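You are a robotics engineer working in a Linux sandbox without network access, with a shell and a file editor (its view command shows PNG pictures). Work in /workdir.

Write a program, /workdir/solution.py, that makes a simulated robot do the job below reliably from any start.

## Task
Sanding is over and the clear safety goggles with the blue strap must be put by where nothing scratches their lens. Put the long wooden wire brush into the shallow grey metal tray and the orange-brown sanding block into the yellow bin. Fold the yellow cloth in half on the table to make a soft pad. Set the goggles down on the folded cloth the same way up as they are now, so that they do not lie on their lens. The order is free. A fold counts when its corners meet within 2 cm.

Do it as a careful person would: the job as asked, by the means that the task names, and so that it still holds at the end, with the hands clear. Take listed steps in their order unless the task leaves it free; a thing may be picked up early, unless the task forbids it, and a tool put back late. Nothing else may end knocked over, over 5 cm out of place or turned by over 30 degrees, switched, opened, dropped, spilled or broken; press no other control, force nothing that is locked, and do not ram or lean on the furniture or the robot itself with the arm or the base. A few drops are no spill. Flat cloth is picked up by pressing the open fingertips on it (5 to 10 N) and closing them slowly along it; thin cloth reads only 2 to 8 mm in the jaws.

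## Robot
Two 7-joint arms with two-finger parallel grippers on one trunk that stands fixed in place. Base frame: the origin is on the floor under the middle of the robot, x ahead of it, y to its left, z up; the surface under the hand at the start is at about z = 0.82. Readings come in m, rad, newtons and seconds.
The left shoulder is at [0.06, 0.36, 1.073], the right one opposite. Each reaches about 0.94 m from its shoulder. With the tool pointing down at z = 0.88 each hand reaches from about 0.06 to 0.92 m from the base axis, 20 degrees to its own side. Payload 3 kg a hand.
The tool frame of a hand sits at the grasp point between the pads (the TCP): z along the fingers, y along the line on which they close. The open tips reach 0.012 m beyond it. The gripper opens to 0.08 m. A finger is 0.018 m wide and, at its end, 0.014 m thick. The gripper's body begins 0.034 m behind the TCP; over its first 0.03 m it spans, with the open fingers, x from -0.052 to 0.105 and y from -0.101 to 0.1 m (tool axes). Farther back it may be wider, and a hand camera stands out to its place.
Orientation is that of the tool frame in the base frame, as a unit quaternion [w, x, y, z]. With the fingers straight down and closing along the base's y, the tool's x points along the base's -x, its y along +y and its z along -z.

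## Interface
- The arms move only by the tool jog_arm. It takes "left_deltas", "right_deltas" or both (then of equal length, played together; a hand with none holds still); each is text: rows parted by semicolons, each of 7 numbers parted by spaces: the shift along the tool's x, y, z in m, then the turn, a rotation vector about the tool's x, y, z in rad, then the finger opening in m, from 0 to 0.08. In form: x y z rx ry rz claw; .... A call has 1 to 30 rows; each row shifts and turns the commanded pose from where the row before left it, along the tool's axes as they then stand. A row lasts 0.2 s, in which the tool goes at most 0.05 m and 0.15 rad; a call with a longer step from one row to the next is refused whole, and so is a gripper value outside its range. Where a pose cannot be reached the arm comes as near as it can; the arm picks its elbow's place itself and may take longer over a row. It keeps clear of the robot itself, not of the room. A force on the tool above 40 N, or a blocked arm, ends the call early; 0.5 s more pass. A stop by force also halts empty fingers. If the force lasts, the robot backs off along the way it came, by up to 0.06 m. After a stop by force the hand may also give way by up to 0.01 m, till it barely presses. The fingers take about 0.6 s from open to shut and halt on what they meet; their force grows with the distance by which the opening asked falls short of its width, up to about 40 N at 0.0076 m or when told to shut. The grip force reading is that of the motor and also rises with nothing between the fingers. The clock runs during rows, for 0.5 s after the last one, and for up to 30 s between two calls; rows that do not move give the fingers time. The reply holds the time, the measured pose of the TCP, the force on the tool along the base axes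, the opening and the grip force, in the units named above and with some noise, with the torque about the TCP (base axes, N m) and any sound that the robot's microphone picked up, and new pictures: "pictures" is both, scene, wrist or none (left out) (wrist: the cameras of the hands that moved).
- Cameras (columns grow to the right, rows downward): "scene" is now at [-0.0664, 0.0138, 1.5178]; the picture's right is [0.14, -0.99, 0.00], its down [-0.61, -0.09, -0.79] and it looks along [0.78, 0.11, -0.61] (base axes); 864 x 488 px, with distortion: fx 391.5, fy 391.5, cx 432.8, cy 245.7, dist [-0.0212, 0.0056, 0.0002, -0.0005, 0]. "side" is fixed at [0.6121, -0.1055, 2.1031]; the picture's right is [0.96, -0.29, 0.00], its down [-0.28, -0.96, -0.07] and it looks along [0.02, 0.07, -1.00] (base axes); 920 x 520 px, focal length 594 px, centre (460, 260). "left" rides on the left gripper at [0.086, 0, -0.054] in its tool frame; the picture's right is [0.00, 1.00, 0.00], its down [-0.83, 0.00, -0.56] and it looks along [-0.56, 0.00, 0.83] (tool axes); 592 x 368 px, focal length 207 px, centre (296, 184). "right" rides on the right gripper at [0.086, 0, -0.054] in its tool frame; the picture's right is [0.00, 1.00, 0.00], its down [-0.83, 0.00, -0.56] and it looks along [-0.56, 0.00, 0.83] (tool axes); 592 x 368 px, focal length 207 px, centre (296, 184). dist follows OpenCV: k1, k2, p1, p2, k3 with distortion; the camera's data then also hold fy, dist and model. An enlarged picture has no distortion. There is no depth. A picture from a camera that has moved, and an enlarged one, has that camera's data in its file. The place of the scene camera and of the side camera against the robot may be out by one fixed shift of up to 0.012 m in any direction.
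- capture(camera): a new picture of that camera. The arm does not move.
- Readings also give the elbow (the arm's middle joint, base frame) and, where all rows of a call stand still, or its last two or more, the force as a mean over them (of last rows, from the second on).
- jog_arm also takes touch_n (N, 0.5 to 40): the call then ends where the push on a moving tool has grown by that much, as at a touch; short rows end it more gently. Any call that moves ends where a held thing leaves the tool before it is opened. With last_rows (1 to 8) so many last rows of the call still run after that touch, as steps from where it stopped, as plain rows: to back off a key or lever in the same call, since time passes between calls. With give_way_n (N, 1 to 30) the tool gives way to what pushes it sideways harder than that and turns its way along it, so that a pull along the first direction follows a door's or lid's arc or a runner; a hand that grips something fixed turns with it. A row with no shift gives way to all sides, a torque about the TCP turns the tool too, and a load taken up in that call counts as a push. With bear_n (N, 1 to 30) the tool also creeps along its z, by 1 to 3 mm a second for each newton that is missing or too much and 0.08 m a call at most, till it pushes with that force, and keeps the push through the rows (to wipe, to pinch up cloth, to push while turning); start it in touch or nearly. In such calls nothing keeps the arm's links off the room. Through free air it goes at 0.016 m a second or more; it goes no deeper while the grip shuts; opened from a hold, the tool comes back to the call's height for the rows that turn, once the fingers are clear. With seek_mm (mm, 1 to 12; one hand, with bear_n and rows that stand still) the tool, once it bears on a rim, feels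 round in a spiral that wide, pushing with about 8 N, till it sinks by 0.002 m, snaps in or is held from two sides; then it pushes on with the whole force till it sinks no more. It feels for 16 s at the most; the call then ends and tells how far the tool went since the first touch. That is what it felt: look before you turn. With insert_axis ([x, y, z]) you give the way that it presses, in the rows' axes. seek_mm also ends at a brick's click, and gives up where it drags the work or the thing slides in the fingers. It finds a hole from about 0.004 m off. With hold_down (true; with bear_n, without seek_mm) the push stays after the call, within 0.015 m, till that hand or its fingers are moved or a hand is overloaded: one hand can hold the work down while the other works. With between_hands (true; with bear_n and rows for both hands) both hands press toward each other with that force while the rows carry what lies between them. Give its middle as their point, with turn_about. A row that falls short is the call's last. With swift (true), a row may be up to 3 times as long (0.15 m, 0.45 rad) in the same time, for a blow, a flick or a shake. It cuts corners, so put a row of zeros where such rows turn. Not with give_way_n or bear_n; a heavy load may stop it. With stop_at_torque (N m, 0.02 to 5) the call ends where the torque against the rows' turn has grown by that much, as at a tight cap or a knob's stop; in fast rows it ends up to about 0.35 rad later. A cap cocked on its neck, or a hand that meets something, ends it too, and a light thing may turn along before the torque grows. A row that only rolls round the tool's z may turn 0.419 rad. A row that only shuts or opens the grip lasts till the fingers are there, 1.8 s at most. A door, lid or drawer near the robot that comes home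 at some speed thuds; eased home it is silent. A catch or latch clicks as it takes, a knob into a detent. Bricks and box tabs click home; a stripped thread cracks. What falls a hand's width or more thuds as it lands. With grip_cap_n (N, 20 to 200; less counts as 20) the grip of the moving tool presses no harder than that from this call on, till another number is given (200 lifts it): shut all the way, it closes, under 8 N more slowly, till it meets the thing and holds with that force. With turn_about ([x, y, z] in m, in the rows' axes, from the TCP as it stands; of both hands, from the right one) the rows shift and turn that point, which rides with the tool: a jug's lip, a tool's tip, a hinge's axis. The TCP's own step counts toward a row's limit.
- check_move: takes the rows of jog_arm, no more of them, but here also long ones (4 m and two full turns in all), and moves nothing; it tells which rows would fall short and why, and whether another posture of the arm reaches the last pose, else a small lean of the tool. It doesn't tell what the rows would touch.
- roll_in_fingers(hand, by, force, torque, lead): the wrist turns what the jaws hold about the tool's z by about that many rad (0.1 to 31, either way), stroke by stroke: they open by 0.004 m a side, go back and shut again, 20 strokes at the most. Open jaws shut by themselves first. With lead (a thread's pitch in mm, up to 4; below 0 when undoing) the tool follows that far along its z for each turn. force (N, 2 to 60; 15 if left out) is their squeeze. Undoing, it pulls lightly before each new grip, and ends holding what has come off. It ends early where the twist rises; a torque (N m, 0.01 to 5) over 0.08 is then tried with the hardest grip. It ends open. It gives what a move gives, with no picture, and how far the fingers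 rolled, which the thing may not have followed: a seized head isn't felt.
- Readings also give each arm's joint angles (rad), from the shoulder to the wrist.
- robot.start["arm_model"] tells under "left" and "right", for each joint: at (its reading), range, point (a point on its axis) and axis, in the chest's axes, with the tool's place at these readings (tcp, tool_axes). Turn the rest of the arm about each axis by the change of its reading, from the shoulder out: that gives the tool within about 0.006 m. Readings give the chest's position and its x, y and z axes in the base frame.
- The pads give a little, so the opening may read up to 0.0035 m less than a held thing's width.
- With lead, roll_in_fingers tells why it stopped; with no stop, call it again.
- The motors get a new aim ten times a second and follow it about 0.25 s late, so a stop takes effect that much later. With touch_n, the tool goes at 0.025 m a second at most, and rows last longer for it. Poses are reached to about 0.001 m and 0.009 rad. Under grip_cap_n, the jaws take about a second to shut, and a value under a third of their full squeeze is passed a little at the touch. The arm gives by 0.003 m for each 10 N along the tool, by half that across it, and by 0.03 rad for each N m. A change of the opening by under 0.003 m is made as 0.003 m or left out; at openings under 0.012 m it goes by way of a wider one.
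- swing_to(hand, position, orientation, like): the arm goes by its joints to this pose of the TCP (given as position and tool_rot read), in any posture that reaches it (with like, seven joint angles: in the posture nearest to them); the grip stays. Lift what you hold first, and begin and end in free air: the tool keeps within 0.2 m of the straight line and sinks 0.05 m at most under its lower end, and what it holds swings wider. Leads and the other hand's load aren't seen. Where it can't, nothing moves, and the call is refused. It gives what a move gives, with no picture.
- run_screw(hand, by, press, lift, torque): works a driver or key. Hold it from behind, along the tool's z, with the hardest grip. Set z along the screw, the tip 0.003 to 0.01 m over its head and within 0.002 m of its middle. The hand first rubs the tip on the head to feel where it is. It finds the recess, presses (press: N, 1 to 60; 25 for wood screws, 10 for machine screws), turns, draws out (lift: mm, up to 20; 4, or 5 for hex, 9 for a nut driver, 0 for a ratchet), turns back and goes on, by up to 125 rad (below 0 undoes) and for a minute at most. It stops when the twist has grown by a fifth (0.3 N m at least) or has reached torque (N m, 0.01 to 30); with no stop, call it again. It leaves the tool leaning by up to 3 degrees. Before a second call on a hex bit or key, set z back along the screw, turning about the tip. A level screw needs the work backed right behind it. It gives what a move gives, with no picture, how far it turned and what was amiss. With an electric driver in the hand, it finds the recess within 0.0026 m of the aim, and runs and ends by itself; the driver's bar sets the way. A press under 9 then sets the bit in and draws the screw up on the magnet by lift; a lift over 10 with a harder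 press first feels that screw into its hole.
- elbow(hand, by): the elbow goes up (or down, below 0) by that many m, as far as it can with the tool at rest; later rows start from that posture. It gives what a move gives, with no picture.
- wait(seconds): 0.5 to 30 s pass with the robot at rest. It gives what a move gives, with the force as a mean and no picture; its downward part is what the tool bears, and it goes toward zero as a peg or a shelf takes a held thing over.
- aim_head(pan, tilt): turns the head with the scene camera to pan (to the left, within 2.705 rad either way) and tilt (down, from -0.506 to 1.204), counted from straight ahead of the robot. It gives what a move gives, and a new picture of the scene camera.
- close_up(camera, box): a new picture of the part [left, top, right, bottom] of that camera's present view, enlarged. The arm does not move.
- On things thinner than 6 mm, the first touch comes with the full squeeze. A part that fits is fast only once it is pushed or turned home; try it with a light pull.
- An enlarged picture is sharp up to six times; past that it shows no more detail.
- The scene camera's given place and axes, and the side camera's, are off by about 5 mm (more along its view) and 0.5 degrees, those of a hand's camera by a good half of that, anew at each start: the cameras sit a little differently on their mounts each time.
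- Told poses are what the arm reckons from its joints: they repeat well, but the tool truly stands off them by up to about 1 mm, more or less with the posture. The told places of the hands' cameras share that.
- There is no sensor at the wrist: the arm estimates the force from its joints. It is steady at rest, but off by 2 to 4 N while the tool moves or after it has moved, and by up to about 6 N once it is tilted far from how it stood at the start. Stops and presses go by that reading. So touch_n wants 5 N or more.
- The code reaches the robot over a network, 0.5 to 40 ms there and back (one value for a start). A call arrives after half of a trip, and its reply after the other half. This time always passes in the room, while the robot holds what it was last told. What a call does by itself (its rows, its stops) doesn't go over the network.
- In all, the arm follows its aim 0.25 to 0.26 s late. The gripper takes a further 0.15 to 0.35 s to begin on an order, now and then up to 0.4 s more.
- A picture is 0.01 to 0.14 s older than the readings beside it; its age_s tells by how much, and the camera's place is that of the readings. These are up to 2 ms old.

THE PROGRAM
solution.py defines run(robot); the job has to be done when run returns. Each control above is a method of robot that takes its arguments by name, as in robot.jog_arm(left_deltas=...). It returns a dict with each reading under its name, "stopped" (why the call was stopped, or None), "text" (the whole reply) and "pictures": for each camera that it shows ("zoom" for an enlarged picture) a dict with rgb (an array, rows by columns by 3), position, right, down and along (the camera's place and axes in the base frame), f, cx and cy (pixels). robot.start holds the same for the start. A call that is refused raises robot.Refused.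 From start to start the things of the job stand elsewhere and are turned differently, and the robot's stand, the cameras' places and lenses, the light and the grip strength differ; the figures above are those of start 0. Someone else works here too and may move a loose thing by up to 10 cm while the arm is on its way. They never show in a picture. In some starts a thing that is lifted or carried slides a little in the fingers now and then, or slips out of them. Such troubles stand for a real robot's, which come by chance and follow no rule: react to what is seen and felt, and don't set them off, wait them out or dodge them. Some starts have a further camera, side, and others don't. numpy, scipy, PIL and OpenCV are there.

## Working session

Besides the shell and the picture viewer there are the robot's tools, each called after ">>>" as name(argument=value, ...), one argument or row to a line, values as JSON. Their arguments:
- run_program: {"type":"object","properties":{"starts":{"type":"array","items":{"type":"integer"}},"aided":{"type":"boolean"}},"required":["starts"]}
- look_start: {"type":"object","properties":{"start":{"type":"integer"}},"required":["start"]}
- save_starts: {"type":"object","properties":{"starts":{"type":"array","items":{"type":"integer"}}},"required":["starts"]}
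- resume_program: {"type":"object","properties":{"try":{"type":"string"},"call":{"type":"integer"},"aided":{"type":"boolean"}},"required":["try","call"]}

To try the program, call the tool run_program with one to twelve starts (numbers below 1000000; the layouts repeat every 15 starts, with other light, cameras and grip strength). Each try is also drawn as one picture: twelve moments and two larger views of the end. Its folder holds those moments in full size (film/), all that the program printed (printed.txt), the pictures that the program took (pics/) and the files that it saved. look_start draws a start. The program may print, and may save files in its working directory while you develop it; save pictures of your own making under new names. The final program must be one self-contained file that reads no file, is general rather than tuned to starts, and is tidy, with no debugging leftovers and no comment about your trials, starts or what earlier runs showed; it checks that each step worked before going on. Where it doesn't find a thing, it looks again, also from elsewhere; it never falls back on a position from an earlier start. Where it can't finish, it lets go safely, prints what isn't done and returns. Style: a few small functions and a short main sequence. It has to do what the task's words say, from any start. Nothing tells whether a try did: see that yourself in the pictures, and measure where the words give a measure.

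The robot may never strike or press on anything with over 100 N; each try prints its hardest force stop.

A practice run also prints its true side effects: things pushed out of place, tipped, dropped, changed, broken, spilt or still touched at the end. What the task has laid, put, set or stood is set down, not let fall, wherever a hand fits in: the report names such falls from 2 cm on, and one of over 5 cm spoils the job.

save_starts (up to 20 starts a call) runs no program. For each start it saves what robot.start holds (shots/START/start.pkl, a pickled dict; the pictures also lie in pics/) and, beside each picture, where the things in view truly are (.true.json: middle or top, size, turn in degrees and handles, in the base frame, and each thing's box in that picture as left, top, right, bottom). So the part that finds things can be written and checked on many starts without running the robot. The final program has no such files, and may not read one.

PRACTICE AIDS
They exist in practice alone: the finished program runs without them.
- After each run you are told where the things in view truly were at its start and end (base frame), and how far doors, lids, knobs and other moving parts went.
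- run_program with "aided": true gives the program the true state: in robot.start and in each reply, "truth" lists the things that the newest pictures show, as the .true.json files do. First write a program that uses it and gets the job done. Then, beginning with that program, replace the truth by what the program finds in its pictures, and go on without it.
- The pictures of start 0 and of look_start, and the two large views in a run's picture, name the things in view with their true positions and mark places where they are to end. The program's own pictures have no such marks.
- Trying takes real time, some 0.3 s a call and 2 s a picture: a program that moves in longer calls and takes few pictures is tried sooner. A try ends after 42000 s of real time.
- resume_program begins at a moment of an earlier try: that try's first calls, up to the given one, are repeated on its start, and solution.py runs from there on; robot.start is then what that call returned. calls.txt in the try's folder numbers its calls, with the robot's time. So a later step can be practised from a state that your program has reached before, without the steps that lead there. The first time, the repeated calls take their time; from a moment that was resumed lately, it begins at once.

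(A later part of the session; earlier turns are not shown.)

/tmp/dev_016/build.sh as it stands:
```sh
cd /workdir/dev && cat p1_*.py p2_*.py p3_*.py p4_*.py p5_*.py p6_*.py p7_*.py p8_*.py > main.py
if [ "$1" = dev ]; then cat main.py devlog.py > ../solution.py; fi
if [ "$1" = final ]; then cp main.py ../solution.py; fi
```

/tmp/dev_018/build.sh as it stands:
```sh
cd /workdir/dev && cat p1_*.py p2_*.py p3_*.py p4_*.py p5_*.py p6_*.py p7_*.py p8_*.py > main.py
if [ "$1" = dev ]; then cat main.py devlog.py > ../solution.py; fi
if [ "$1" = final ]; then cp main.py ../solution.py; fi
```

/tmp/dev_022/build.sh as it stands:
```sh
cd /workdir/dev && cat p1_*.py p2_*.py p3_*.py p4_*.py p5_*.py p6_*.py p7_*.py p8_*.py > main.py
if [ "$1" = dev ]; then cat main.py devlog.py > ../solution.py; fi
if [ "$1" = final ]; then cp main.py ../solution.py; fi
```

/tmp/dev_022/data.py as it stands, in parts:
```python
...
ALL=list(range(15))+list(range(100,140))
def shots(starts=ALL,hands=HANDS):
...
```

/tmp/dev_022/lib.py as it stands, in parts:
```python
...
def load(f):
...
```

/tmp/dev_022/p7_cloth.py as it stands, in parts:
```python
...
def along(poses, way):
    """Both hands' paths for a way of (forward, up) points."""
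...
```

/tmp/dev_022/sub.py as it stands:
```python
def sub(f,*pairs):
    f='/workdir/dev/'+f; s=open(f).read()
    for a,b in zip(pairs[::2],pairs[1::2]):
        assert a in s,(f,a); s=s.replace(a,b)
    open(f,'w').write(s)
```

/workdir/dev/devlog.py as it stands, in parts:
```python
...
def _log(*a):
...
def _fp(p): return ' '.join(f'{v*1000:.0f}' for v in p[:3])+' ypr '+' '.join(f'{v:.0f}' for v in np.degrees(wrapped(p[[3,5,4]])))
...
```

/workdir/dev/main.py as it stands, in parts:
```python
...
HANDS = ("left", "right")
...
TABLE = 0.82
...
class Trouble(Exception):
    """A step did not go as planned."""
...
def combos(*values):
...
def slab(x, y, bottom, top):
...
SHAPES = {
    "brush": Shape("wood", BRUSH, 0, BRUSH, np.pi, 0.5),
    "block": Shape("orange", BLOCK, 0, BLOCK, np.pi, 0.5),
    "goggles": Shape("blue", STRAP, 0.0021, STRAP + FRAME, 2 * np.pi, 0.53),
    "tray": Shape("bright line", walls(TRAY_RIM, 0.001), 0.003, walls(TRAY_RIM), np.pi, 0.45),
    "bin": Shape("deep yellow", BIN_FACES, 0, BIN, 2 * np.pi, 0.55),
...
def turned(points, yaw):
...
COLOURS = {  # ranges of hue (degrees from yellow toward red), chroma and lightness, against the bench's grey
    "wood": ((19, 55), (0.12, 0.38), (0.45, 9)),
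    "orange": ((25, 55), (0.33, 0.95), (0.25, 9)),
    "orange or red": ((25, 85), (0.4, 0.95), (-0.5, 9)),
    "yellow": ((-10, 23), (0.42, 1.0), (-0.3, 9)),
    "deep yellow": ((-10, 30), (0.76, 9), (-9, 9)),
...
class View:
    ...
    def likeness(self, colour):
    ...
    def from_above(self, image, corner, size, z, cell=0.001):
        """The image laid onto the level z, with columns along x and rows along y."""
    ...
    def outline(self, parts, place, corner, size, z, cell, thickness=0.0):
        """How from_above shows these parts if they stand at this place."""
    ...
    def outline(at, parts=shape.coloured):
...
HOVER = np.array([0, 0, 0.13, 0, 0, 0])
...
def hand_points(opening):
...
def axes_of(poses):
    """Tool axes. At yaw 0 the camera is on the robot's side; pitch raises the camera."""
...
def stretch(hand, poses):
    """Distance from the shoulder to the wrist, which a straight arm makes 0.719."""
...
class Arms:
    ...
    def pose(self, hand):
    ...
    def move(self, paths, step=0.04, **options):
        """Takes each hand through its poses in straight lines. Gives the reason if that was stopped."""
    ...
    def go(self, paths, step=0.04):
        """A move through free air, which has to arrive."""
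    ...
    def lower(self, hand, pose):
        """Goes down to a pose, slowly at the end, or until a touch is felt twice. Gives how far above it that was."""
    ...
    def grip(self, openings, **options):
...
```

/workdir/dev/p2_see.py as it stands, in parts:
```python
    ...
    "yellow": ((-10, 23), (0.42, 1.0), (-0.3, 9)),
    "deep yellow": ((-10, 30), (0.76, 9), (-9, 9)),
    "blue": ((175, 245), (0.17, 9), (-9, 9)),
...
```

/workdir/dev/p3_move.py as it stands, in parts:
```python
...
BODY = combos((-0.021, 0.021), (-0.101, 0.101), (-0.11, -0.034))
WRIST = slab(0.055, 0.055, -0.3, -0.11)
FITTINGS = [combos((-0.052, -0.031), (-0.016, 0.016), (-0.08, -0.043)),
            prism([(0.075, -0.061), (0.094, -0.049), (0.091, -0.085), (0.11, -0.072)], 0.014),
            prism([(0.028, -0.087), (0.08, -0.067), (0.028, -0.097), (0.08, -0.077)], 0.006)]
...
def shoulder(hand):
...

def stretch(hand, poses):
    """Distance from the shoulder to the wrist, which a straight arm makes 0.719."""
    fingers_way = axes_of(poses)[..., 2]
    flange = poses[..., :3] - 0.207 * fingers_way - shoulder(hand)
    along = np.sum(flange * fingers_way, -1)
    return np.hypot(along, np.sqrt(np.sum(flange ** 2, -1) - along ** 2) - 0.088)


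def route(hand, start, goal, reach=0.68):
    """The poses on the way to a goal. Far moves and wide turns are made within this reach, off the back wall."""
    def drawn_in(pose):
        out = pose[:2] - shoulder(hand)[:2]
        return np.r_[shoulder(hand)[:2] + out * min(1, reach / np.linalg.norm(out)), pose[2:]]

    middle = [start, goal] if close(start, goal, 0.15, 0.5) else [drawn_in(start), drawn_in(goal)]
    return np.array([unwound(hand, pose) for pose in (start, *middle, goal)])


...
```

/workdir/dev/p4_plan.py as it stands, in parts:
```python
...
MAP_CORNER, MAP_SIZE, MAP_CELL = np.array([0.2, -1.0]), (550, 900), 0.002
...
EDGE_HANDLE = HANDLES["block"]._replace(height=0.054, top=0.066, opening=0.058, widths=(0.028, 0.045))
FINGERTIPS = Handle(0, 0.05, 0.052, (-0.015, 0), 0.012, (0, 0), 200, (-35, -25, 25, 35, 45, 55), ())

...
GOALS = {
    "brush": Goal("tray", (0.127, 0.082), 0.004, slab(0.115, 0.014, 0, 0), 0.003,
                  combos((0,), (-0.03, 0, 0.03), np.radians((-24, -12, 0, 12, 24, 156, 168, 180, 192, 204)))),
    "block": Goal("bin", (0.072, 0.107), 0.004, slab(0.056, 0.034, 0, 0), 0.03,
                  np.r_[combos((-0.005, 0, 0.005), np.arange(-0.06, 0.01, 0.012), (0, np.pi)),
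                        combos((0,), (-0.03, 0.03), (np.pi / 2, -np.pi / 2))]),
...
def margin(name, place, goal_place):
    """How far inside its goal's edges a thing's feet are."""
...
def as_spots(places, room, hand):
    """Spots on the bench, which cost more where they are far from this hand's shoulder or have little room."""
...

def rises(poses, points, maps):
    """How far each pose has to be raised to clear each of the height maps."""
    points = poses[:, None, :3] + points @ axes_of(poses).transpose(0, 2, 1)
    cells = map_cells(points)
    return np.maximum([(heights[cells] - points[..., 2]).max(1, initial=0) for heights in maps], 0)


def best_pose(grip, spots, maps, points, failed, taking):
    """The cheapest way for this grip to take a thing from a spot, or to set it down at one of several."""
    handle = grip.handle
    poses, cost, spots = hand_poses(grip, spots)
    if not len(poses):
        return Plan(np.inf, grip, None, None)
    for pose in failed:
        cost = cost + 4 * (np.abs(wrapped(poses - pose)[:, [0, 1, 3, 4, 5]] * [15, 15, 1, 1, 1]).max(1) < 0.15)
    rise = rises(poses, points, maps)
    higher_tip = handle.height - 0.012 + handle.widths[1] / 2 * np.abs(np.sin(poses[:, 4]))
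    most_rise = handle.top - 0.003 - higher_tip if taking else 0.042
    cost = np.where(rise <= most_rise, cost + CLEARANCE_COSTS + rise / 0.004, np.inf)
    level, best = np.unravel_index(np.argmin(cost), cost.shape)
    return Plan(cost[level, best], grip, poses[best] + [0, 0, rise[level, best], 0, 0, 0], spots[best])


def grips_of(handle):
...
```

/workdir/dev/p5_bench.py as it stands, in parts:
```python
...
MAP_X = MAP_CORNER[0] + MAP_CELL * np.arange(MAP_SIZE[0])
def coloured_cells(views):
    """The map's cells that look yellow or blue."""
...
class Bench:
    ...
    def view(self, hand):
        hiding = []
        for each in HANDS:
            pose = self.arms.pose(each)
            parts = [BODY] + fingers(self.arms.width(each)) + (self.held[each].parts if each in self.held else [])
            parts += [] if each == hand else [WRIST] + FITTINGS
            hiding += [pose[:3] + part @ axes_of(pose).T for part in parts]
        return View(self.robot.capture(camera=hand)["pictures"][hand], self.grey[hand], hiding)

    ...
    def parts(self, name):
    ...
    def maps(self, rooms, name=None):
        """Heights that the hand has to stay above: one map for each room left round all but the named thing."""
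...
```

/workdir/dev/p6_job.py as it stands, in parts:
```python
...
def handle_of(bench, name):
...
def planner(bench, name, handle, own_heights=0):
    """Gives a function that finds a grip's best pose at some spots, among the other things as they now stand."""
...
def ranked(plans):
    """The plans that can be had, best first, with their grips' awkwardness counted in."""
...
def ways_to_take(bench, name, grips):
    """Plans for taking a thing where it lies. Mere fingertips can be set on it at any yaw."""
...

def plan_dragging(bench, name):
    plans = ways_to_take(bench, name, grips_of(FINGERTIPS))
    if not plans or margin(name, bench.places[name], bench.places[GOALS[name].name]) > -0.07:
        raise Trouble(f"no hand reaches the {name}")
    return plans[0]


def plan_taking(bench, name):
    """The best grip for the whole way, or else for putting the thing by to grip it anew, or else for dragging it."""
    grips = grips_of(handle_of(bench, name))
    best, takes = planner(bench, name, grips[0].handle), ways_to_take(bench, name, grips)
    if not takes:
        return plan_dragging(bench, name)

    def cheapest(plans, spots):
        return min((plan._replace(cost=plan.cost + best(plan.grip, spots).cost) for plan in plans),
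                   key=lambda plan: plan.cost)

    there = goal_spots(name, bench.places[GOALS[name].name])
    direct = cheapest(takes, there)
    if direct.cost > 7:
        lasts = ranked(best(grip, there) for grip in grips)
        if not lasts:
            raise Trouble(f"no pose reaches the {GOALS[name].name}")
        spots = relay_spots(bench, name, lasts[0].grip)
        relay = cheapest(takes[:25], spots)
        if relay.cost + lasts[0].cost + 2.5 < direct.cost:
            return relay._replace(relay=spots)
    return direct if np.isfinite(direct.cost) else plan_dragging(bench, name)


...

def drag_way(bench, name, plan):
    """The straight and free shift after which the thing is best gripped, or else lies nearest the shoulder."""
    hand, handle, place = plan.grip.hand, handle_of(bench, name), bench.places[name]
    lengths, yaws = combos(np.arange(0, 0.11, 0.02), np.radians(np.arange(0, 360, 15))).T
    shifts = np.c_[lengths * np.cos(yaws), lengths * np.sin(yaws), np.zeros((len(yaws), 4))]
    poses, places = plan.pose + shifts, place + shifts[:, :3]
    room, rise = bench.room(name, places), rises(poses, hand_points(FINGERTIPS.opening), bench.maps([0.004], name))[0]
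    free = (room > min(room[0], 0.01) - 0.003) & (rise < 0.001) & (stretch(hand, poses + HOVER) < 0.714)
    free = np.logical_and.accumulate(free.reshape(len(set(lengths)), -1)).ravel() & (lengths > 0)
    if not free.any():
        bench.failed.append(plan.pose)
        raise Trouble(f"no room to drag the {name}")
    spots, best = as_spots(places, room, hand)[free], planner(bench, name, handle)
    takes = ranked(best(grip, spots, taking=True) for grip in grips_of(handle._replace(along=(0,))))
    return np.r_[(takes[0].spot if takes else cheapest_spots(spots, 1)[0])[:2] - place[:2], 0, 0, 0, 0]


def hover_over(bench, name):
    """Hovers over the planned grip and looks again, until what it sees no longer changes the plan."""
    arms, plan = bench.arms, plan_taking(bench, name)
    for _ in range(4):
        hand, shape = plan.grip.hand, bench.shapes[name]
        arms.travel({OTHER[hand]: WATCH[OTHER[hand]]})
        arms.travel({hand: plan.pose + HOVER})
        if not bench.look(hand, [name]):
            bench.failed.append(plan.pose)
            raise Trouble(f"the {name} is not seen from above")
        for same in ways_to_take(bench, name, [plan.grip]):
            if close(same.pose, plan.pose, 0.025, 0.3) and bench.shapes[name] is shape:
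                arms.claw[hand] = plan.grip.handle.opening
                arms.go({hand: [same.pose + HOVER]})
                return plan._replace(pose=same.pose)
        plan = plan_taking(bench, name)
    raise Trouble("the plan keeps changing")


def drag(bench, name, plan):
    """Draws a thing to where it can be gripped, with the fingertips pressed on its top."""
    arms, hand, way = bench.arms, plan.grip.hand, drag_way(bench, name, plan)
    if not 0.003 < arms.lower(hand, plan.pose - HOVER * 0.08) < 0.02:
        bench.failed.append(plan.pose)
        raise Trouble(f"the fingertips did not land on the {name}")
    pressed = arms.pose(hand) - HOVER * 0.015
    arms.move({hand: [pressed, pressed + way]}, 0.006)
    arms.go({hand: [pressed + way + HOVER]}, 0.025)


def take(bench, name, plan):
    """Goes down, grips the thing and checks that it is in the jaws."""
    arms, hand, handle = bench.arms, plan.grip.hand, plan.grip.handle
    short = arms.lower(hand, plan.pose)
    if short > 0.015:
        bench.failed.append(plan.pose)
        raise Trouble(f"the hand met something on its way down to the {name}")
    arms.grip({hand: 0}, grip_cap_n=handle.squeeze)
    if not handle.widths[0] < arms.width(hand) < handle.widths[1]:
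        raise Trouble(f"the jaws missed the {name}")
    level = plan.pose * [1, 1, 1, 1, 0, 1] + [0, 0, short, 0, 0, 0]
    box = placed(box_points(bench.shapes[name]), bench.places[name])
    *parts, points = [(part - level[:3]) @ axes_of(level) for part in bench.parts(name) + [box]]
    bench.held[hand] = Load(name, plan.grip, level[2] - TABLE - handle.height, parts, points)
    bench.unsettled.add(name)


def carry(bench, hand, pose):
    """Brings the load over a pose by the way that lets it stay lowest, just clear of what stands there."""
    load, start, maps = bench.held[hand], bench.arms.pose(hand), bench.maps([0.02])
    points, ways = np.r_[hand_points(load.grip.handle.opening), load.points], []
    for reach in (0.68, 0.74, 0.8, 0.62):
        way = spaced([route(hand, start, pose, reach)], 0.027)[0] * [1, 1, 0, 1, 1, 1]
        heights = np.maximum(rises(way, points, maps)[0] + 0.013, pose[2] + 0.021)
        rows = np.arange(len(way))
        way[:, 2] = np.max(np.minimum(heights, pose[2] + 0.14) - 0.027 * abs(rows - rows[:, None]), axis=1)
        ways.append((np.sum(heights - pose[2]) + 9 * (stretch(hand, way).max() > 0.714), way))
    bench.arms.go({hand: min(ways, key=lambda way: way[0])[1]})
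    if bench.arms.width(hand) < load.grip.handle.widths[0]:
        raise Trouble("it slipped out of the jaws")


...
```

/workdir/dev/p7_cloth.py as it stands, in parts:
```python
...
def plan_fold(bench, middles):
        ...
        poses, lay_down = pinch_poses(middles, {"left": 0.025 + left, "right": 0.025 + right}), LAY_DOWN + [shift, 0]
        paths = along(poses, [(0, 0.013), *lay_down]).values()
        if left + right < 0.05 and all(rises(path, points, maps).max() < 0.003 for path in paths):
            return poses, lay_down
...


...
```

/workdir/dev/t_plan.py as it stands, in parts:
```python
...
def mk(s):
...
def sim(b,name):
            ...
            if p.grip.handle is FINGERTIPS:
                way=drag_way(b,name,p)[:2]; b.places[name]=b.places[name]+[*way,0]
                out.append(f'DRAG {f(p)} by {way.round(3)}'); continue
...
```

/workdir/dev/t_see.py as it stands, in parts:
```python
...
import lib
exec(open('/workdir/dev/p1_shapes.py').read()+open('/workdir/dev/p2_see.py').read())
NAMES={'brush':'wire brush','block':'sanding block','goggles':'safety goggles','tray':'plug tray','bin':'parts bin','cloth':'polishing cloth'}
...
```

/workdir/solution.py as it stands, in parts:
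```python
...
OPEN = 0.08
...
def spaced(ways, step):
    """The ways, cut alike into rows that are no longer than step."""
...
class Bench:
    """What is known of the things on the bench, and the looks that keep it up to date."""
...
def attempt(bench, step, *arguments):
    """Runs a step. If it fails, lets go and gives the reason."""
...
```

View /tmp/fx.png

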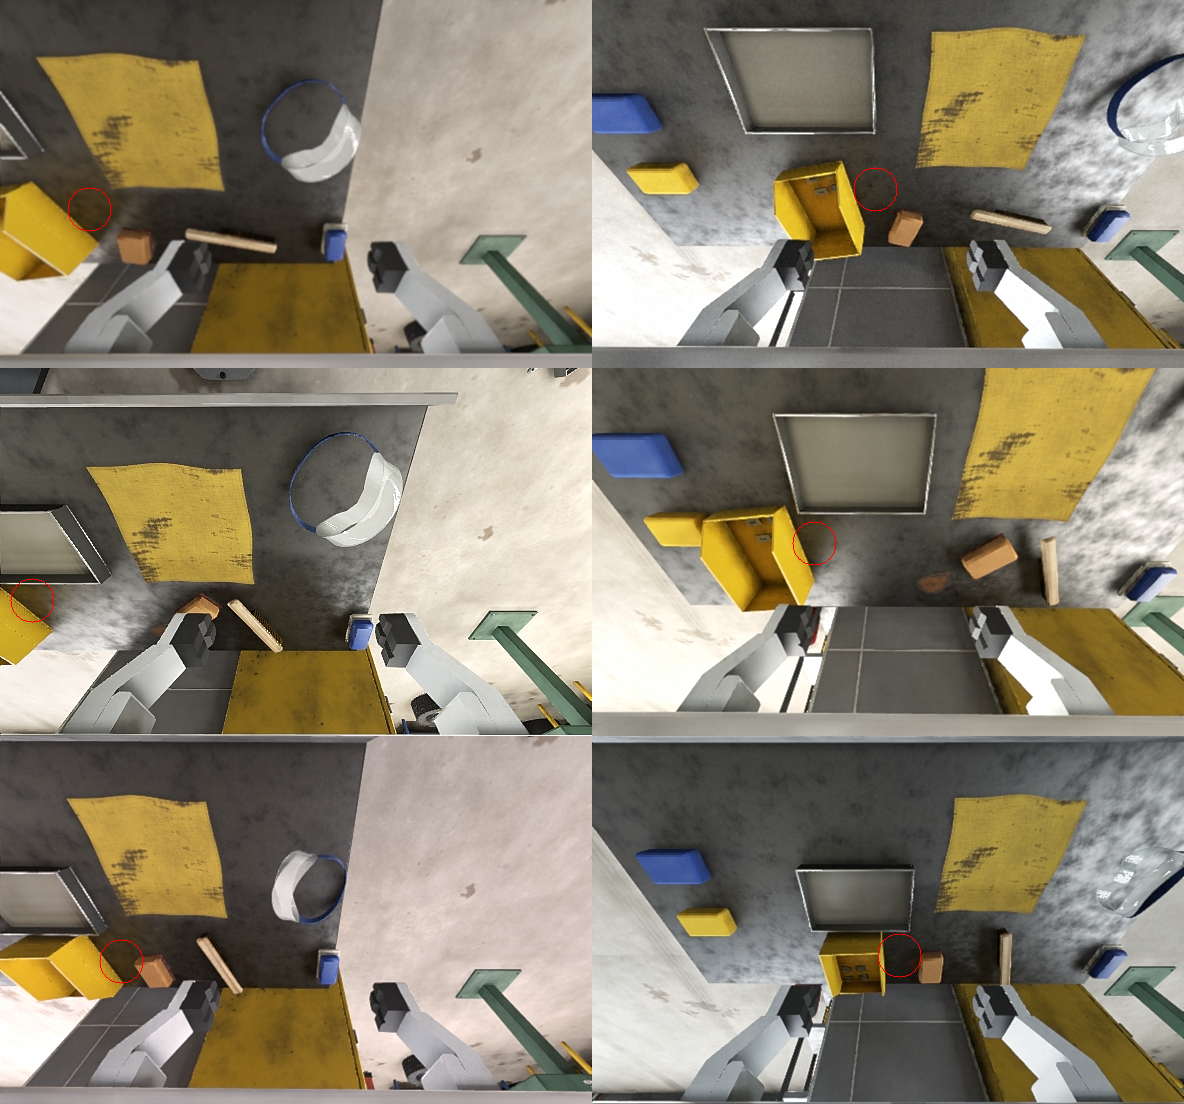

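```bash
cd /workdir && cat > /tmp/dbg.py <<'E'
import sys; sys.path.insert(0,'/workdir/dev')
from t_plan import *
COLOURS['bright']=((-10,30),(0.42,9),(0.45,9))
def cells(views,cols): return np.any([view.from_above(view.likeness(c), MAP_CORNER, MAP_SIZE, TABLE, MAP_CELL) > 0.5 for view in views for c in cols], 0)
for s in ALL:
    b=mk(s); views=[x[2] for x in shots([s])]
    known = sum(view.outline([np.vstack(SHAPES[name].solid)], place, MAP_CORNER, MAP_SIZE, TABLE, MAP_CELL, 0.02) for view in views for name, place in b.places.items())
    out=[]
    for cols in (("yellow","deep yellow"),("bright",)):
        m=cv2.morphologyEx(np.uint8(cells(views,cols) & (known == 0)), cv2.MORPH_OPEN, np.ones((9, 9)))*(MAP_X<b.far_edge-0.02)
        n,lab,st,c=cv2.connectedComponentsWithStats(np.uint8(m)); out.append([(np.round(MAP_CORNER+c[i]*MAP_CELL,2).tolist(),int(st[i,4]*.04)) for i in range(1,n)])
    print(s,out[0],'->',out[1])
E
python3 /tmp/dbg.py
```

```text
0 [([0.76, -0.73], 137)] -> [([0.77, -0.73], 113)]
1 [([0.76, -0.7], 61)] -> [([0.77, -0.7], 55)]
2 [([0.66, -0.84], 131)] -> [([0.66, -0.84], 116)]
3 [([0.71, -0.67], 131), ([0.78, -0.16], 13)] -> [([0.71, -0.67], 114)]
4 [([0.71, -0.68], 133), ([0.94, 0.52], 3)] -> [([0.72, -0.68], 115)]
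5 [] -> []
6 [([0.77, -0.73], 138)] -> [([0.78, -0.74], 113)]
7 [([0.66, -0.62], 122)] -> [([0.66, -0.62], 108)]
8 [([0.66, -0.62], 131)] -> [([0.67, -0.63], 114)]
9 [([0.66, -0.63], 38)] -> [([0.66, -0.63], 34)]
10 [([0.66, -0.62], 118)] -> [([0.67, -0.62], 106)]
11 [([0.77, -0.83], 152)] -> [([0.78, -0.83], 122)]
12 [([0.66, -0.63], 104)] -> [([0.66, -0.64], 92)]
13 [([0.71, -0.78], 129), ([0.94, 0.41], 2)] -> [([0.71, -0.78], 115)]
14 [([0.71, -0.76], 110), ([0.94, 0.42], 3)] -> [([0.71, -0.77], 98)]
100 [([0.65, -0.62], 123)] -> [([0.66, -0.62], 109)]
101 [([0.76, -0.84], 140), ([0.83, -0.3], 7), ([0.88, -0.3], 27), ([0.99, 0.38], 2)] -> [([0.77, -0.84], 115)]
102 [([0.66, -0.63], 110)] -> [([0.67, -0.63], 97)]
103 [([0.71, -0.77], 132), ([0.94, 0.42], 0)] -> [([0.71, -0.78], 111)]
104 [([0.72, -0.78], 130)] -> [([0.72, -0.78], 111)]
105 [([0.77, -0.7], 83), ([0.98, 0.47], 8)] -> [([0.77, -0.71], 74)]
106 [([0.76, -0.73], 131)] -> [([0.77, -0.73], 111)]
107 [([0.67, -0.83], 123), ([0.88, 0.38], 8)] -> [([0.67, -0.83], 109)]
108 [([0.71, -0.67], 128), ([0.74, -0.15], 66)] -> [([0.72, -0.67], 110)]
109 [([0.71, -0.66], 118)] -> [([0.71, -0.67], 106)]
110 [([0.68, -0.7], 16), ([0.74, -0.37], 30)] -> [([0.69, -0.72], 8)]
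111 [([0.77, -0.73], 135), ([0.98, 0.47], 5)] -> [([0.77, -0.74], 112)]
112 [([0.66, -0.63], 128)] -> [([0.66, -0.63], 116)]
113 [([0.66, -0.62], 118)] -> [([0.67, -0.62], 106)]
114 [([0.66, -0.67], 127), ([0.78, -0.13], 16), ([0.89, 0.52], 3)] -> [([0.66, -0.67], 110)]
115 [([0.66, -0.61], 107)] -> [([0.66, -0.61], 96)]
116 [([0.76, -0.83], 134), ([0.9, -0.3], 15), ([0.83, -0.3], 3)] -> [([0.77, -0.83], 106)]
117 [([0.66, -0.63], 114)] -> [([0.66, -0.63], 100)]
118 [([0.72, -0.78], 141), ([0.87, -0.31], 13), ([0.94, 0.41], 0)] -> [([0.73, -0.78], 116)]
119 [([0.72, -0.78], 136)] -> [([0.73, -0.78], 111)]
120 [([0.77, -0.73], 134)] -> [([0.77, -0.73], 111)]
121 [([0.77, -0.73], 139), ([0.82, -0.19], 20)] -> [([0.78, -0.73], 114)]
122 [([0.89, 0.36], 1)] -> []
123 [([0.72, -0.68], 129), ([0.75, -0.16], 42)] -> [([0.72, -0.68], 114)]
124 [([0.71, -0.67], 126), ([0.94, 0.52], 0)] -> [([0.72, -0.68], 110)]
125 [([0.73, -0.37], 36), ([0.94, 0.5], 0)] -> []
126 [([0.77, -0.72], 142), ([0.99, 0.47], 1)] -> [([0.77, -0.73], 117)]
127 [([0.65, -0.63], 123)] -> [([0.65, -0.64], 113)]
128 [([0.66, -0.6], 94), ([0.89, 0.57], 3)] -> [([0.67, -0.61], 83)]
129 [([0.66, -0.67], 123), ([0.89, 0.51], 0)] -> [([0.66, -0.68], 112)]
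130 [([0.66, -0.6], 76)] -> [([0.66, -0.6], 72)]
131 [([0.77, -0.82], 132), ([0.83, -0.31], 3), ([0.89, -0.29], 49)] -> [([0.77, -0.82], 109)]
132 [([0.67, -0.63], 137)] -> [([0.67, -0.64], 116)]
133 [([0.71, -0.77], 126), ([0.86, -0.3], 3)] -> [([0.72, -0.77], 114)]
134 [([0.71, -0.78], 138)] -> [([0.72, -0.79], 117)]
135 [([0.76, -0.73], 130), ([0.99, 0.48], 2)] -> [([0.76, -0.73], 116)]
136 [([0.76, -0.74], 135)] -> [([0.76, -0.74], 117)]
137 [([0.66, -0.8], 70)] -> [([0.66, -0.8], 63)]
138 [([0.71, -0.66], 104), ([0.76, -0.16], 44)] -> [([0.71, -0.67], 95)]
139 [([0.71, -0.68], 127)] -> [([0.71, -0.68], 116)]
```

```bash
cd /workdir && sed -i 's/(0.45,9))/(0.25,9))/' /tmp/dbg.py && python3 /tmp/dbg.py | awk -F'->' '{print substr($1,1,4), $2}' | tr '\n' ' ' | sed 's/\[(\[//g; s/\],/ /g; s/)\]/|/g' | cut -c1-3000; grep -n "coloured_cells" -A3 dev/p5_bench.py | head -40
```

```text
0 [(  0.77, -0.73  118| 1 [(  0.77, -0.7  57| 2 [(  0.66, -0.84  120| 3 [(  0.71, -0.67  120| 4 [(  0.72, -0.68  119| 5 []  [] 6 [(  0.77, -0.74  118| 7 [(  0.66, -0.62  112| 8 [(  0.67, -0.63  118| 9 [(  0.66, -0.63  35| 10 [  0.67, -0.62  111| 11 [  0.78, -0.83  126| 12 [  0.66, -0.64  95| 13 [  0.71, -0.78  119), ([0.94, 0.41  0| 14 [  0.71, -0.76  101| 100   0.66, -0.62  113| 101   0.77, -0.84  119| 102   0.67, -0.63  102| 103   0.71, -0.77  117| 104   0.72, -0.78  115| 105   0.77, -0.71  76| 106   0.77, -0.73  115| 107   0.67, -0.83  113| 108   0.71, -0.67  114| 109   0.71, -0.67  111| 110   0.68, -0.72  9| 111   0.77, -0.74  116), ([0.99, 0.47  0| 112   0.66, -0.63  120| 113   0.67, -0.62  109| 114   0.66, -0.67  116), ([0.89, 0.51  0| 115   0.66, -0.61  100| 116   0.77, -0.83  111| 117   0.66, -0.63  104| 118   0.72, -0.78  120| 119   0.72, -0.78  116| 120   0.77, -0.73  114| 121   0.78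, -0.73  119| 122   [] 123   0.72, -0.68  118| 124   0.71, -0.67  113| 125   [] 126   0.77, -0.73  121| 127   0.65, -0.63  117| 128   0.67, -0.61  85| 129   0.66, -0.68  116| 130   0.66, -0.6  74| 131   0.77, -0.82  114| 132   0.67, -0.64  121| 133   0.72, -0.77  117| 134   0.72, -0.78  122| 135   0.76, -0.73  121| 136   0.76, -0.74  122| 137   0.66, -0.8  65| 138   0.71, -0.67  97| 139   0.71, -0.68  118| 
12:def coloured_cells(views):
13-    """The map's cells that look yellow or blue."""
14-    return np.any([view.from_above(view.likeness(colour), MAP_CORNER, MAP_SIZE, TABLE, MAP_CELL) > 0.5
15-                   for view in views for colour in ("yellow", "deep yellow", "blue")], 0)
--
20:    cells = cv2.morphologyEx(np.uint8(coloured_cells(views)), cv2.MORPH_CLOSE, np.ones((7, 7)))
21-    rows = cells[cells[:, MAP_X > 1.12].mean(1) > 0.6]
22-    if len(rows) < 20:
23-        return None
--
115:        others = cv2.morphologyEx(np.uint8(coloured_cells(views) & (known == 0)), cv2.MORPH_OPEN, np.ones((9, 9)))
116-        self.fixtures = np.float32(TABLE + 0.042 * others * (MAP_X < self.far_edge - 0.02))
117-        self.fixtures[:, MAP_X < self.far_edge - 0.597] = TABLE + 0.066
118-        self.fixtures[:, MAP_X > self.far_edge + 0.072] = 2
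```

```bash
cd /workdir/dev && python3 - <<'E'
from sub import sub
sub('p2_see.py','''    "deep yellow":''','''    "bright yellow": ((-10, 30), (0.42, 9), (0.25, 9)),
    "deep yellow":''')
sub('p5_bench.py','''def coloured_cells(views):
    """The map's cells that look yellow or blue."""
    return np.any([view.from_above(view.likeness(colour), MAP_CORNER, MAP_SIZE, TABLE, MAP_CELL) > 0.5
                   for view in views for colour in ("yellow", "deep yellow", "blue")], 0)''','''def coloured_cells(views, *colours):
    """The map's cells that show one of these colours."""
    return np.any([view.from_above(view.likeness(colour), MAP_CORNER, MAP_SIZE, TABLE, MAP_CELL) > 0.5
                   for view in views for colour in colours], 0)''',
'''    cells = cv2.morphologyEx(np.uint8(coloured_cells(views)), cv2.MORPH_CLOSE, np.ones((7, 7)))
''','''    cells = np.uint8(coloured_cells(views, "yellow", "deep yellow", "blue"))
    cells = cv2.morphologyEx(cells, cv2.MORPH_CLOSE, np.ones((7, 7)))
''','''        others = cv2.morphologyEx(np.uint8(coloured_cells(views) & (known == 0)), cv2.MORPH_OPEN, np.ones((9, 9)))
''','''        others = np.uint8(coloured_cells(views, "bright yellow", "blue") & (known == 0))
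        others = cv2.morphologyEx(others, cv2.MORPH_OPEN, np.ones((9, 9)))
''')
sub('p4_plan.py','(-35, -25, 25, 35, 45, 55), ())','(-35, -25, 0, 25, 35, 45, 55), (15, 30))')
s=open('p6_job.py').read()
a=s.index('def plan_dragging('); b=s.index('def plan_taking(')
s=s[:a]+'''def with_drag(bench, name, plan):
    """Adds the spot, a straight and free way off, where the thing is best gripped, or else lies nearest."""
    hand, handle, points = plan.grip.hand, handle_of(bench, name), hand_points(FINGERTIPS.opening)
    lengths, yaws = combos(np.arange(0, 0.11, 0.02), np.radians(np.arange(0, 360, 15))).T
    shifts = np.c_[lengths * np.cos(yaws), lengths * np.sin(yaws), np.zeros((len(yaws), 4))]
    shifts[:, 2] = np.vstack(bench.parts(name))[:, 2].max() - plan.pose[2] - (points @ axes_of(plan.pose)[2]).min()
    poses, places = plan.pose + shifts, bench.places[name] + shifts[:, :3] * [1, 1, 0]
    room, rise = bench.room(name, places), rises(poses, points, bench.maps([0.004], name))[0]
    free = (room > min(room[0], 0.01) - 0.003) & (rise < 0.001) & (stretch(hand, poses + HOVER) < 0.714)
    free = np.logical_and.accumulate(free.reshape(len(set(lengths)), -1)).ravel() & (lengths > 0)
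    spots, best = as_spots(places, room, hand)[free], planner(bench, name, handle)
    ends = [best(grip, spots, taking=True) for grip in grips_of(handle._replace(along=(0,))) if free.any()]
    ends = [(end.cost, end.spot) for end in ranked(ends)] + [(30 + spot[4], spot) for spot in spots]
    cost, spot = min(ends, key=lambda end: end[0], default=(np.inf, None))
    return plan._replace(cost=plan.cost + cost, pose=poses[0], spot=spot)


def plan_dragging(bench, name):
    plans = ranked(with_drag(bench, name, plan) for plan in ways_to_take(bench, name, grips_of(FINGERTIPS))[:12])
    if not plans or margin(name, bench.places[name], bench.places[GOALS[name].name]) > -0.07:
        raise Trouble(f"no hand reaches the {name}")
    return plans[0]


'''+s[b:]
a=s.index('def drag_way('); b=s.index('def hover_over(')
s=s[:a]+s[b:]
a=s.index('def drag('); b=s.index('def take(')
s=s[:a]+'''def drag(bench, name, plan):
    """Draws a thing to where it can be gripped, with the fingertips pressed on its top."""
    arms, hand, plan = bench.arms, plan.grip.hand, with_drag(bench, name, plan)
    if plan.spot is None or not 0.003 < arms.lower(hand, plan.pose - HOVER * 0.07) < 0.02:
        bench.failed.append(plan.pose)
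        raise Trouble(f"the fingertips could not draw the {name}")
    pressed, way = arms.pose(hand) - HOVER * 0.015, np.r_[plan.spot[:2] - bench.places[name][:2], 0, 0, 0, 0]
    arms.move({hand: [pressed, pressed + way]}, 0.006)
    arms.go({hand: [pressed + way + HOVER]}, 0.025)


'''+s[b:]
open('p6_job.py','w').write(s)
s=open('t_plan.py').read().replace("way=drag_way(b,name,p)[:2];","way=p.spot[:2]-b.places[name][:2];"); open('t_plan.py','w').write(s)
s=open('t_near.py').read(); a=s.index("way=drag_way"); b=s.index("\n",a); s=s[:a]+"way=p.spot[:2]-b.places[name][:2]"+s[b:]; open('t_near.py','w').write(s)
E
cd /workdir && sh dev/build.sh && timeout 100 python3 dev/t_plan.py '[13]' block; (timeout 450 python3 dev/t_near.py 'range(0,7)' 8 > /tmp/n1.txt 2>&1) & timeout 450 python3 dev/t_near.py 'range(7,15)' 8 > /tmp/n2.txt 2>&1; wait; cat /tmp/n1.txt /tmp/n2.txt
```

```text
== 13 far err -0.016
   block DRAG  5.2 r s-15 ypr [ 15. -35.   0.] z 50 r0.692 by [-0.097 -0.026]
   block take  5.0 r s-36 ypr [-57.   0.   5.] z 23 r0.680 -> goal  4.4 r s-36 ypr [ 75.   0. -15.] z 29 r0.704 (0.2s)
0 [ 0.882 -0.167  1.444] gap 15 True drag([15, -25, 0],[-77, 21]) goal 1s
1 [ 0.931 -0.154  2.282] gap 15 True drag([120, 25, -30],[-71, 71]) relay goal 1s
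1 [ 0.941 -0.171  1.98 ] gap 6 True drag([60, -25, -30],[0, 20]) drag([135, 45, -30],[-71, 71]) drag([15, -25, 0],[-52, -30]) goal 2s
1 [ 0.915 -0.111  0.006] gap 48 True drag([150, 45, 0],[-100, 0]) goal 2s
1 [ 0.855 -0.139  1.206] gap 9 True drag([-30, -25, 0],[-69, 40]) goal 1s
1 [ 0.89  -0.109  0.731] gap 35 True drag([-15, -35, 0],[-100, 0]) goal 1s
3 [ 0.875 -0.123  1.346] gap 8 True drag([-45, -35, 0],[-97, 26]) goal 1s
3 [ 0.701 -0.169  0.01 ] gap 12 True drag([-45, 0, 0],[-16, 58]) goal 3s
3 [ 0.851 -0.153  0.219] gap 6 True drag([120, 35, 0],[-71, 71]) goal 1s
3 [ 0.787 -0.119  0.563] gap 35 True drag([-45, 0, 0],[-52, 30]) goal 2s
4 [ 0.812 -0.202  0.115] gap 36 True drag([-45, 0, 0],[-16, 58]) goal 2s
4 [ 0.743 -0.258  1.574] gap 4 True drag([-75, 0, 0],[26, 97]) goal 1s
4 [ 0.862 -0.181  0.992] gap 48 True drag([-45, -25, 0],[-69, 40]) goal 1s
5 [ 0.919 -0.329  1.619] gap 25 True drag([135, 45, 0],[-97, 26]) goal 1s
5 [ 0.856 -0.34   2.956] gap 20 True drag([-60, -25, 0],[-71, 71]) goal 2s
5 [ 0.896 -0.322  1.517] gap 23 True drag([-45, -25, 0],[-97, 26]) goal 2s
6 [ 0.923 -0.159  3.059] gap 34 True drag([-165, 25, 15],[-50, 87]) goal 1s
6 [ 0.912 -0.138  0.495] gap 41 True drag([-165, 25, 15],[-71, 71]) goal 1s
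6 [ 0.898 -0.121  2.993] gap 42 True drag([15, -25, 0],[-71, 71]) goal 1s
6 [ 0.885 -0.162  1.866] gap 13 True drag([90, 25, -30],[-71, 71]) goal 1s
6 [ 0.933 -0.22   2.75 ] gap 10 True drag([30, -25, -15],[-28, 28]) drag([45, -25, 0],[-30, 52]) drag([105, 0, -15],[-57, 57]) goal 1s
6 [ 0.888 -0.14   1.9  ] gap 31 True drag([15, -25, -15],[-71, 71]) goal 1s
Counter({True: 56})
7 [ 0.675 -0.255  0.63 ] gap 11 True drag([-45, 0, 0],[-30, 52]) goal 2s
7 [ 0.687 -0.265  0.944] gap 9 True drag([-15, 0, 0],[-57, 57]) goal 2s
8 [ 0.85  -0.06   1.977] gap 48 True drag([0, -25, 0],[-100, 0]) goal 2s
8 [ 0.863 -0.096  1.937] gap 12 True drag([-15, -25, 0],[-97, 26]) goal 1s
9 [ 0.753 -0.131  3.132] gap 6 True drag([90, 25, 0],[-26, 97]) goal 2s
10 [ 0.703 -0.336  1.342] gap 14 True drag([-45, 0, 0],[-69, 40]) goal 2s
11 [ 0.913 -0.234  1.306] gap 46 True drag([-30, -35, 0],[-87, 50]) goal 2s
11 [ 0.904 -0.262  0.441] gap 28 True drag([-45, -35, 0],[-71, 71]) goal 1s
11 [ 0.916 -0.264  1.791] gap 18 True drag([-45, -35, 0],[-87, 50]) goal 2s
11 [ 0.903 -0.26   0.831] gap 20 True drag([-45, -35, 0],[-71, 71]) goal 1s
14 [ 0.886 -0.232  1.665] gap 20 True drag([-15, -25, 0],[-71, 71]) goal 1s
14 [ 0.718 -0.383  1.235] gap 4 True drag([-15, -25, 0],[0, 100]) relay goal 2s
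14 [ 0.741 -0.29   0.65 ] gap 4 True drag([150, 0, 0],[0, 100]) goal 1s
14 [ 0.72  -0.328  1.114] gap 26 True drag([150, 0, 0],[26, 97]) goal 1s
Counter({True: 64})
```

```bash
cd /workdir/dev && cp /tmp/plan_new.txt /tmp/x && (cd /workdir; python3 dev/t_plan.py 'range(15)' block,brush > /tmp/plan_mid.txt 2>&1) ; grep -n "rises(" p*.py; python3 - <<'E'
from sub import sub
s=open('p3_move.py').read()
a=s.index('def stretch('); b=s.index('def route(')
s=s[:a]+'''def wrist(hand, poses):
    """The middle of the wrist, which lies beside the tool's axis, toward the shoulder."""
    fingers_way = axes_of(poses)[..., 2]
    behind = poses[..., :3] - 0.207 * fingers_way
    aside = np.cross(fingers_way, np.cross(shoulder(hand) - behind, fingers_way))
    return behind + 0.088 * aside / np.linalg.norm(aside, axis=-1, keepdims=True)


def stretch(hand, poses):
    """Distance from the shoulder to the wrist, which a straight arm makes 0.719."""
    return np.linalg.norm(wrist(hand, poses) - shoulder(hand), axis=-1)


'''+s[b:]
open('p3_move.py','w').write(s)
sub('p3_move.py','''WRIST = slab(0.055, 0.055, -0.3, -0.11)
''','''NECK = slab(0.055, 0.055, -0.3, -0.11)
WRIST = np.vstack([turned([(0.09 * np.sin(arc), 0, -0.06 * np.cos(arc)) for arc in np.arange(-1.4, 1.5, 0.1)], yaw)
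                   for yaw in np.radians((0, 45, 90, 135))])  # its underside, round its middle
''')
sub('p5_bench.py','[WRIST] + FITTINGS','[NECK] + FITTINGS')
sub('p4_plan.py','''def rises(poses, points, maps):
    """How far each pose has to be raised to clear each of the height maps."""
    points = poses[:, None, :3] + points @ axes_of(poses).transpose(0, 2, 1)
''','''def rises(hand, poses, points, maps):
    """How far each pose has to be raised for these points of the tool and the wrist to clear each height map."""
    points = poses[:, None, :3] + points @ axes_of(poses).transpose(0, 2, 1)
    points = np.hstack([points, wrist(hand, poses)[:, None] + WRIST])
''','rise = rises(poses, points, maps)','rise = rises(grip.hand, poses, points, maps)')
sub('p6_job.py','rises(poses, points, bench','rises(hand, poses, points, bench','rises(way, points','rises(hand, way, points')
sub('p7_cloth.py','''        paths = along(poses, [(0, 0.013), *lay_down]).values()
        if left + right < 0.05 and all(rises(path, points, maps).max() < 0.003 for path in paths):''','''        paths = along(poses, [(0, 0.013), *lay_down])
        if left + right < 0.05 and all(rises(hand, paths[hand], points, maps).max() < 0.003 for hand in HANDS):''')
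E
cd /workdir && sh dev/build.sh && python3 dev/t_plan.py 'range(15)' block,brush > /tmp/plan_new.txt 2>&1; diff <(sed 's/ ([0-9.]*s)//' /tmp/plan_mid.txt) <(sed 's/ ([0-9.]*s)//' /tmp/plan_new.txt);  (timeout 400 python3 dev/t_near.py 'range(0,7)' 8 > /tmp/n1.txt 2>&1) & timeout 400 python3 dev/t_near.py 'range(7,15)' 8 > /tmp/n2.txt 2>&1; wait; cat /tmp/n1.txt /tmp/n2.txt | cut -c1-150
```

```text
p4_plan.py:89:def rises(poses, points, maps):
p4_plan.py:104:    rise = rises(poses, points, maps)
p6_job.py:47:    room, rise = bench.room(name, places), rises(poses, points, bench.maps([0.004], name))[0]
p6_job.py:151:        heights = np.maximum(rises(way, points, maps)[0] + 0.013, pose[2] + 0.021)
p7_cloth.py:45:        if left + right < 0.05 and all(rises(path, points, maps).max() < 0.003 for path in paths):
0 [ 0.882 -0.167  1.444] gap 15 True drag([15, -25, 0],[-77, 21]) goal 1s
1 [ 0.931 -0.154  2.282] gap 15 True drag([120, 25, -30],[-71, 71]) relay goal 1s
1 [ 0.941 -0.171  1.98 ] gap 6 True drag([60, -25, -30],[0, 20]) drag([135, 45, -30],[-71, 71]) drag([15, -25, 0],[-52, -30]) goal 2s
1 [ 0.915 -0.111  0.006] gap 48 True drag([150, 45, 0],[-100, 0]) goal 2s
1 [ 0.855 -0.139  1.206] gap 9 True drag([-30, -25, 0],[-69, 40]) goal 1s
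1 [ 0.89  -0.109  0.731] gap 35 True drag([-15, -35, 0],[-100, 0]) goal 1s
3 [ 0.875 -0.123  1.346] gap 8 True drag([-45, -35, 0],[-97, 26]) goal 1s
3 [ 0.701 -0.169  0.01 ] gap 12 True drag([-45, 0, 0],[-16, 58]) goal 4s
3 [ 0.851 -0.153  0.219] gap 6 True drag([120, 35, 0],[-71, 71]) goal 2s
3 [ 0.787 -0.119  0.563] gap 35 True drag([-45, 0, 0],[-52, 30]) goal 3s
4 [ 0.812 -0.202  0.115] gap 36 True drag([-45, 0, 0],[-16, 58]) goal 3s
4 [ 0.743 -0.258  1.574] gap 4 True drag([-75, 0, 0],[26, 97]) goal 1s
4 [ 0.862 -0.181  0.992] gap 48 True drag([-45, -25, 0],[-69, 40]) goal 1s
5 [ 0.919 -0.329  1.619] gap 25 True drag([135, 45, 0],[-97, 26]) goal 2s
5 [ 0.856 -0.34   2.956] gap 20 True drag([-60, -25, 0],[-71, 71]) goal 3s
5 [ 0.896 -0.322  1.517] gap 23 True drag([-45, -25, 0],[-97, 26]) goal 2s
6 [ 0.923 -0.159  3.059] gap 34 True drag([-165, 25, 15],[-50, 87]) goal 2s
6 [ 0.912 -0.138  0.495] gap 41 True drag([-165, 25, 15],[-71, 71]) goal 1s
6 [ 0.898 -0.121  2.993] gap 42 True drag([15, -25, 0],[-71, 71]) goal 1s
6 [ 0.885 -0.162  1.866] gap 13 True drag([90, 25, -30],[-71, 71]) goal 1s
6 [ 0.933 -0.22   2.75 ] gap 10 True drag([30, -25, -15],[-28, 28]) drag([45, -25, 0],[-30, 52]) drag([105, 0, -15],[-57, 57]) goal 2s
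6 [ 0.888 -0.14   1.9  ] gap 31 True drag([15, -25, -15],[-71, 71]) goal 1s
Counter({True: 56})
7 [ 0.675 -0.255  0.63 ] gap 11 True drag([-45, 0, 0],[-30, 52]) goal 2s
7 [ 0.687 -0.265  0.944] gap 9 True drag([-15, 0, 0],[-57, 57]) goal 2s
8 [ 0.85  -0.06   1.977] gap 48 True drag([0, -25, 0],[-100, 0]) goal 2s
8 [ 0.863 -0.096  1.937] gap 12 True drag([-15, -25, 0],[-97, 26]) goal 2s
9 [ 0.753 -0.131  3.132] gap 6 True drag([90, 25, 0],[-26, 97]) goal 3s
10 [ 0.703 -0.336  1.342] gap 14 True drag([-45, 0, 0],[-69, 40]) goal 2s
11 [ 0.913 -0.234  1.306] gap 46 True drag([-30, -35, 0],[-87, 50]) goal 2s
11 [ 0.904 -0.262  0.441] gap 28 True drag([-45, -35, 0],[-71, 71]) goal 2s
11 [ 0.916 -0.264  1.791] gap 18 True drag([-45, -35, 0],[-87, 50]) goal 2s
11 [ 0.903 -0.26   0.831] gap 20 True drag([-45, -35, 0],[-71, 71]) goal 2s
14 [ 0.886 -0.232  1.665] gap 20 True drag([-15, -25, 0],[-71, 71]) goal 2s
14 [ 0.718 -0.383  1.235] gap 4 True drag([-15, -25, 0],[0, 100]) relay goal 3s
14 [ 0.741 -0.29   0.65 ] gap 4 True drag([150, 0, 0],[0, 100]) goal 2s
14 [ 0.72  -0.328  1.114] gap 26 True drag([150, 0, 0],[26, 97]) goal 2s
Counter({True: 64})
```

```bash
cd /workdir/dev && python3 - <<'E'
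from sub import sub
sub('p6_job.py','''    plans = ranked(with_drag(bench, name, plan) for plan in ways_to_take(bench, name, grips_of(FINGERTIPS))[:12])
    if not plans or margin(name, bench.places[name], bench.places[GOALS[name].name]) > -0.07:
''','''    """The best drag. A thing that lies in or on another is not dragged."""
    plans = ranked(with_drag(bench, name, plan) for plan in ways_to_take(bench, name, grips_of(FINGERTIPS))[:12])
    if not plans or bench.room(name, bench.places[name][None])[0] < -0.03:
''')
E
cd /workdir && sh dev/build.sh; (timeout 500 python3 dev/t_near.py 'range(0,7)' 8 edge > /tmp/n1.txt 2>&1) & timeout 500 python3 dev/t_near.py 'range(7,15)' 8 edge > /tmp/n2.txt 2>&1; wait; cat /tmp/n1.txt /tmp/n2.txt | cut -c1-150
```

```text
0 [ 0.943 -0.191  0.457] gap 12 False no hand reaches the block 0s
1 [ 0.941 -0.171  1.98 ] gap 23 False no hand reaches the block 0s
1 [ 0.919 -0.139  0.62 ] gap 15 False no hand reaches the block 0s
1 [ 0.976 -0.214  1.806] gap 24 False no hand reaches the block 0s
1 [ 0.856 -0.17   0.737] gap 13 False no hand reaches the block 0s
1 [ 0.954 -0.164  2.931] gap 24 False no hand reaches the block 0s
3 [ 0.729 -0.18   0.277] gap 16 False no hand reaches the block 0s
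3 [ 0.851 -0.153  0.219] gap 22 False no hand reaches the block 0s
4 [ 0.757 -0.291  0.898] gap 3 False no hand reaches the block 0s
6 [ 0.912 -0.138  0.495] gap 44 False no hand reaches the block 0s
6 [ 0.933 -0.22   2.75 ] gap 24 False no hand reaches the block 0s
Counter({True: 45, False: 11})
12 [ 0.866 -0.367  1.275] gap 6 False no hand reaches the block 0s
14 [ 0.718 -0.383  1.235] gap 19 False no hand reaches the block 0s
14 [ 0.93  -0.252  1.829] gap 30 False no hand reaches the block 0s
Counter({True: 61, False: 3})
```

```bash
cd /workdir && cat > dev/drop_hook2.py <<'E'


# ---- development: recovery test, the jaws open once just before the bin's wall
_carry=carry; _dropped=[]
def carry(bench,hand,pose):
    if not _dropped and margin('block',pose[[0,1,3]],bench.places['bin'])>-0.07:
        a=bench.arms; start=a.pose(hand); load=bench.held[hand]; _dropped.append(1)
        rng=np.random.default_rng(int(abs(bench.robot.start['left_position'][0])*1e4))
        way=spaced([route(hand,start,pose,0.8)],0.004)[0]; rel=bench.places['block'][2]-start[3]
        mid=np.array([p[:3]+axes_of(p)@load.parts[0].mean(0) for p in way]); room=bench.room('block',np.c_[mid[:,:2],way[:,3]+rel])
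        d=np.linalg.norm(mid[:,:2]-bench.places['bin'][:2],axis=1); k=np.flatnonzero((room>rng.uniform(.006,.025))|(np.arange(len(d))==0))[-1]
        p=way[k].copy(); p[2]=TABLE+0.03; p[2]+=rises(hand,p[None],hand_points(OPEN),bench.maps([0.014]))[0,0]
        _log('DROP at',_fp(p),'room',room[k].round(3)); _carry(bench,hand,p); a.grip({hand:OPEN}); raise Trouble('test drop')
    _carry(bench,hand,pose)
def _run(robot):
    bench=Bench(robot); attempt(bench,Bench.survey,["cloth","bin","tray","block","brush","goggles"])
    print('result',attempt(bench,put_away,'block'),bench.unsettled)
BUDGET=110
E
sh dev/build.sh dev && cat dev/drop_hook2.py >> solution.py && python3 -c "import ast;ast.parse(open('solution.py').read())" && grep -n "GOALS\|'drag'" dev/devlog.py | head
```

```text
80:for _k in ('plan_taking','plan_putting','take','put','let_go','put_away','fold','pinch','drag'):
```

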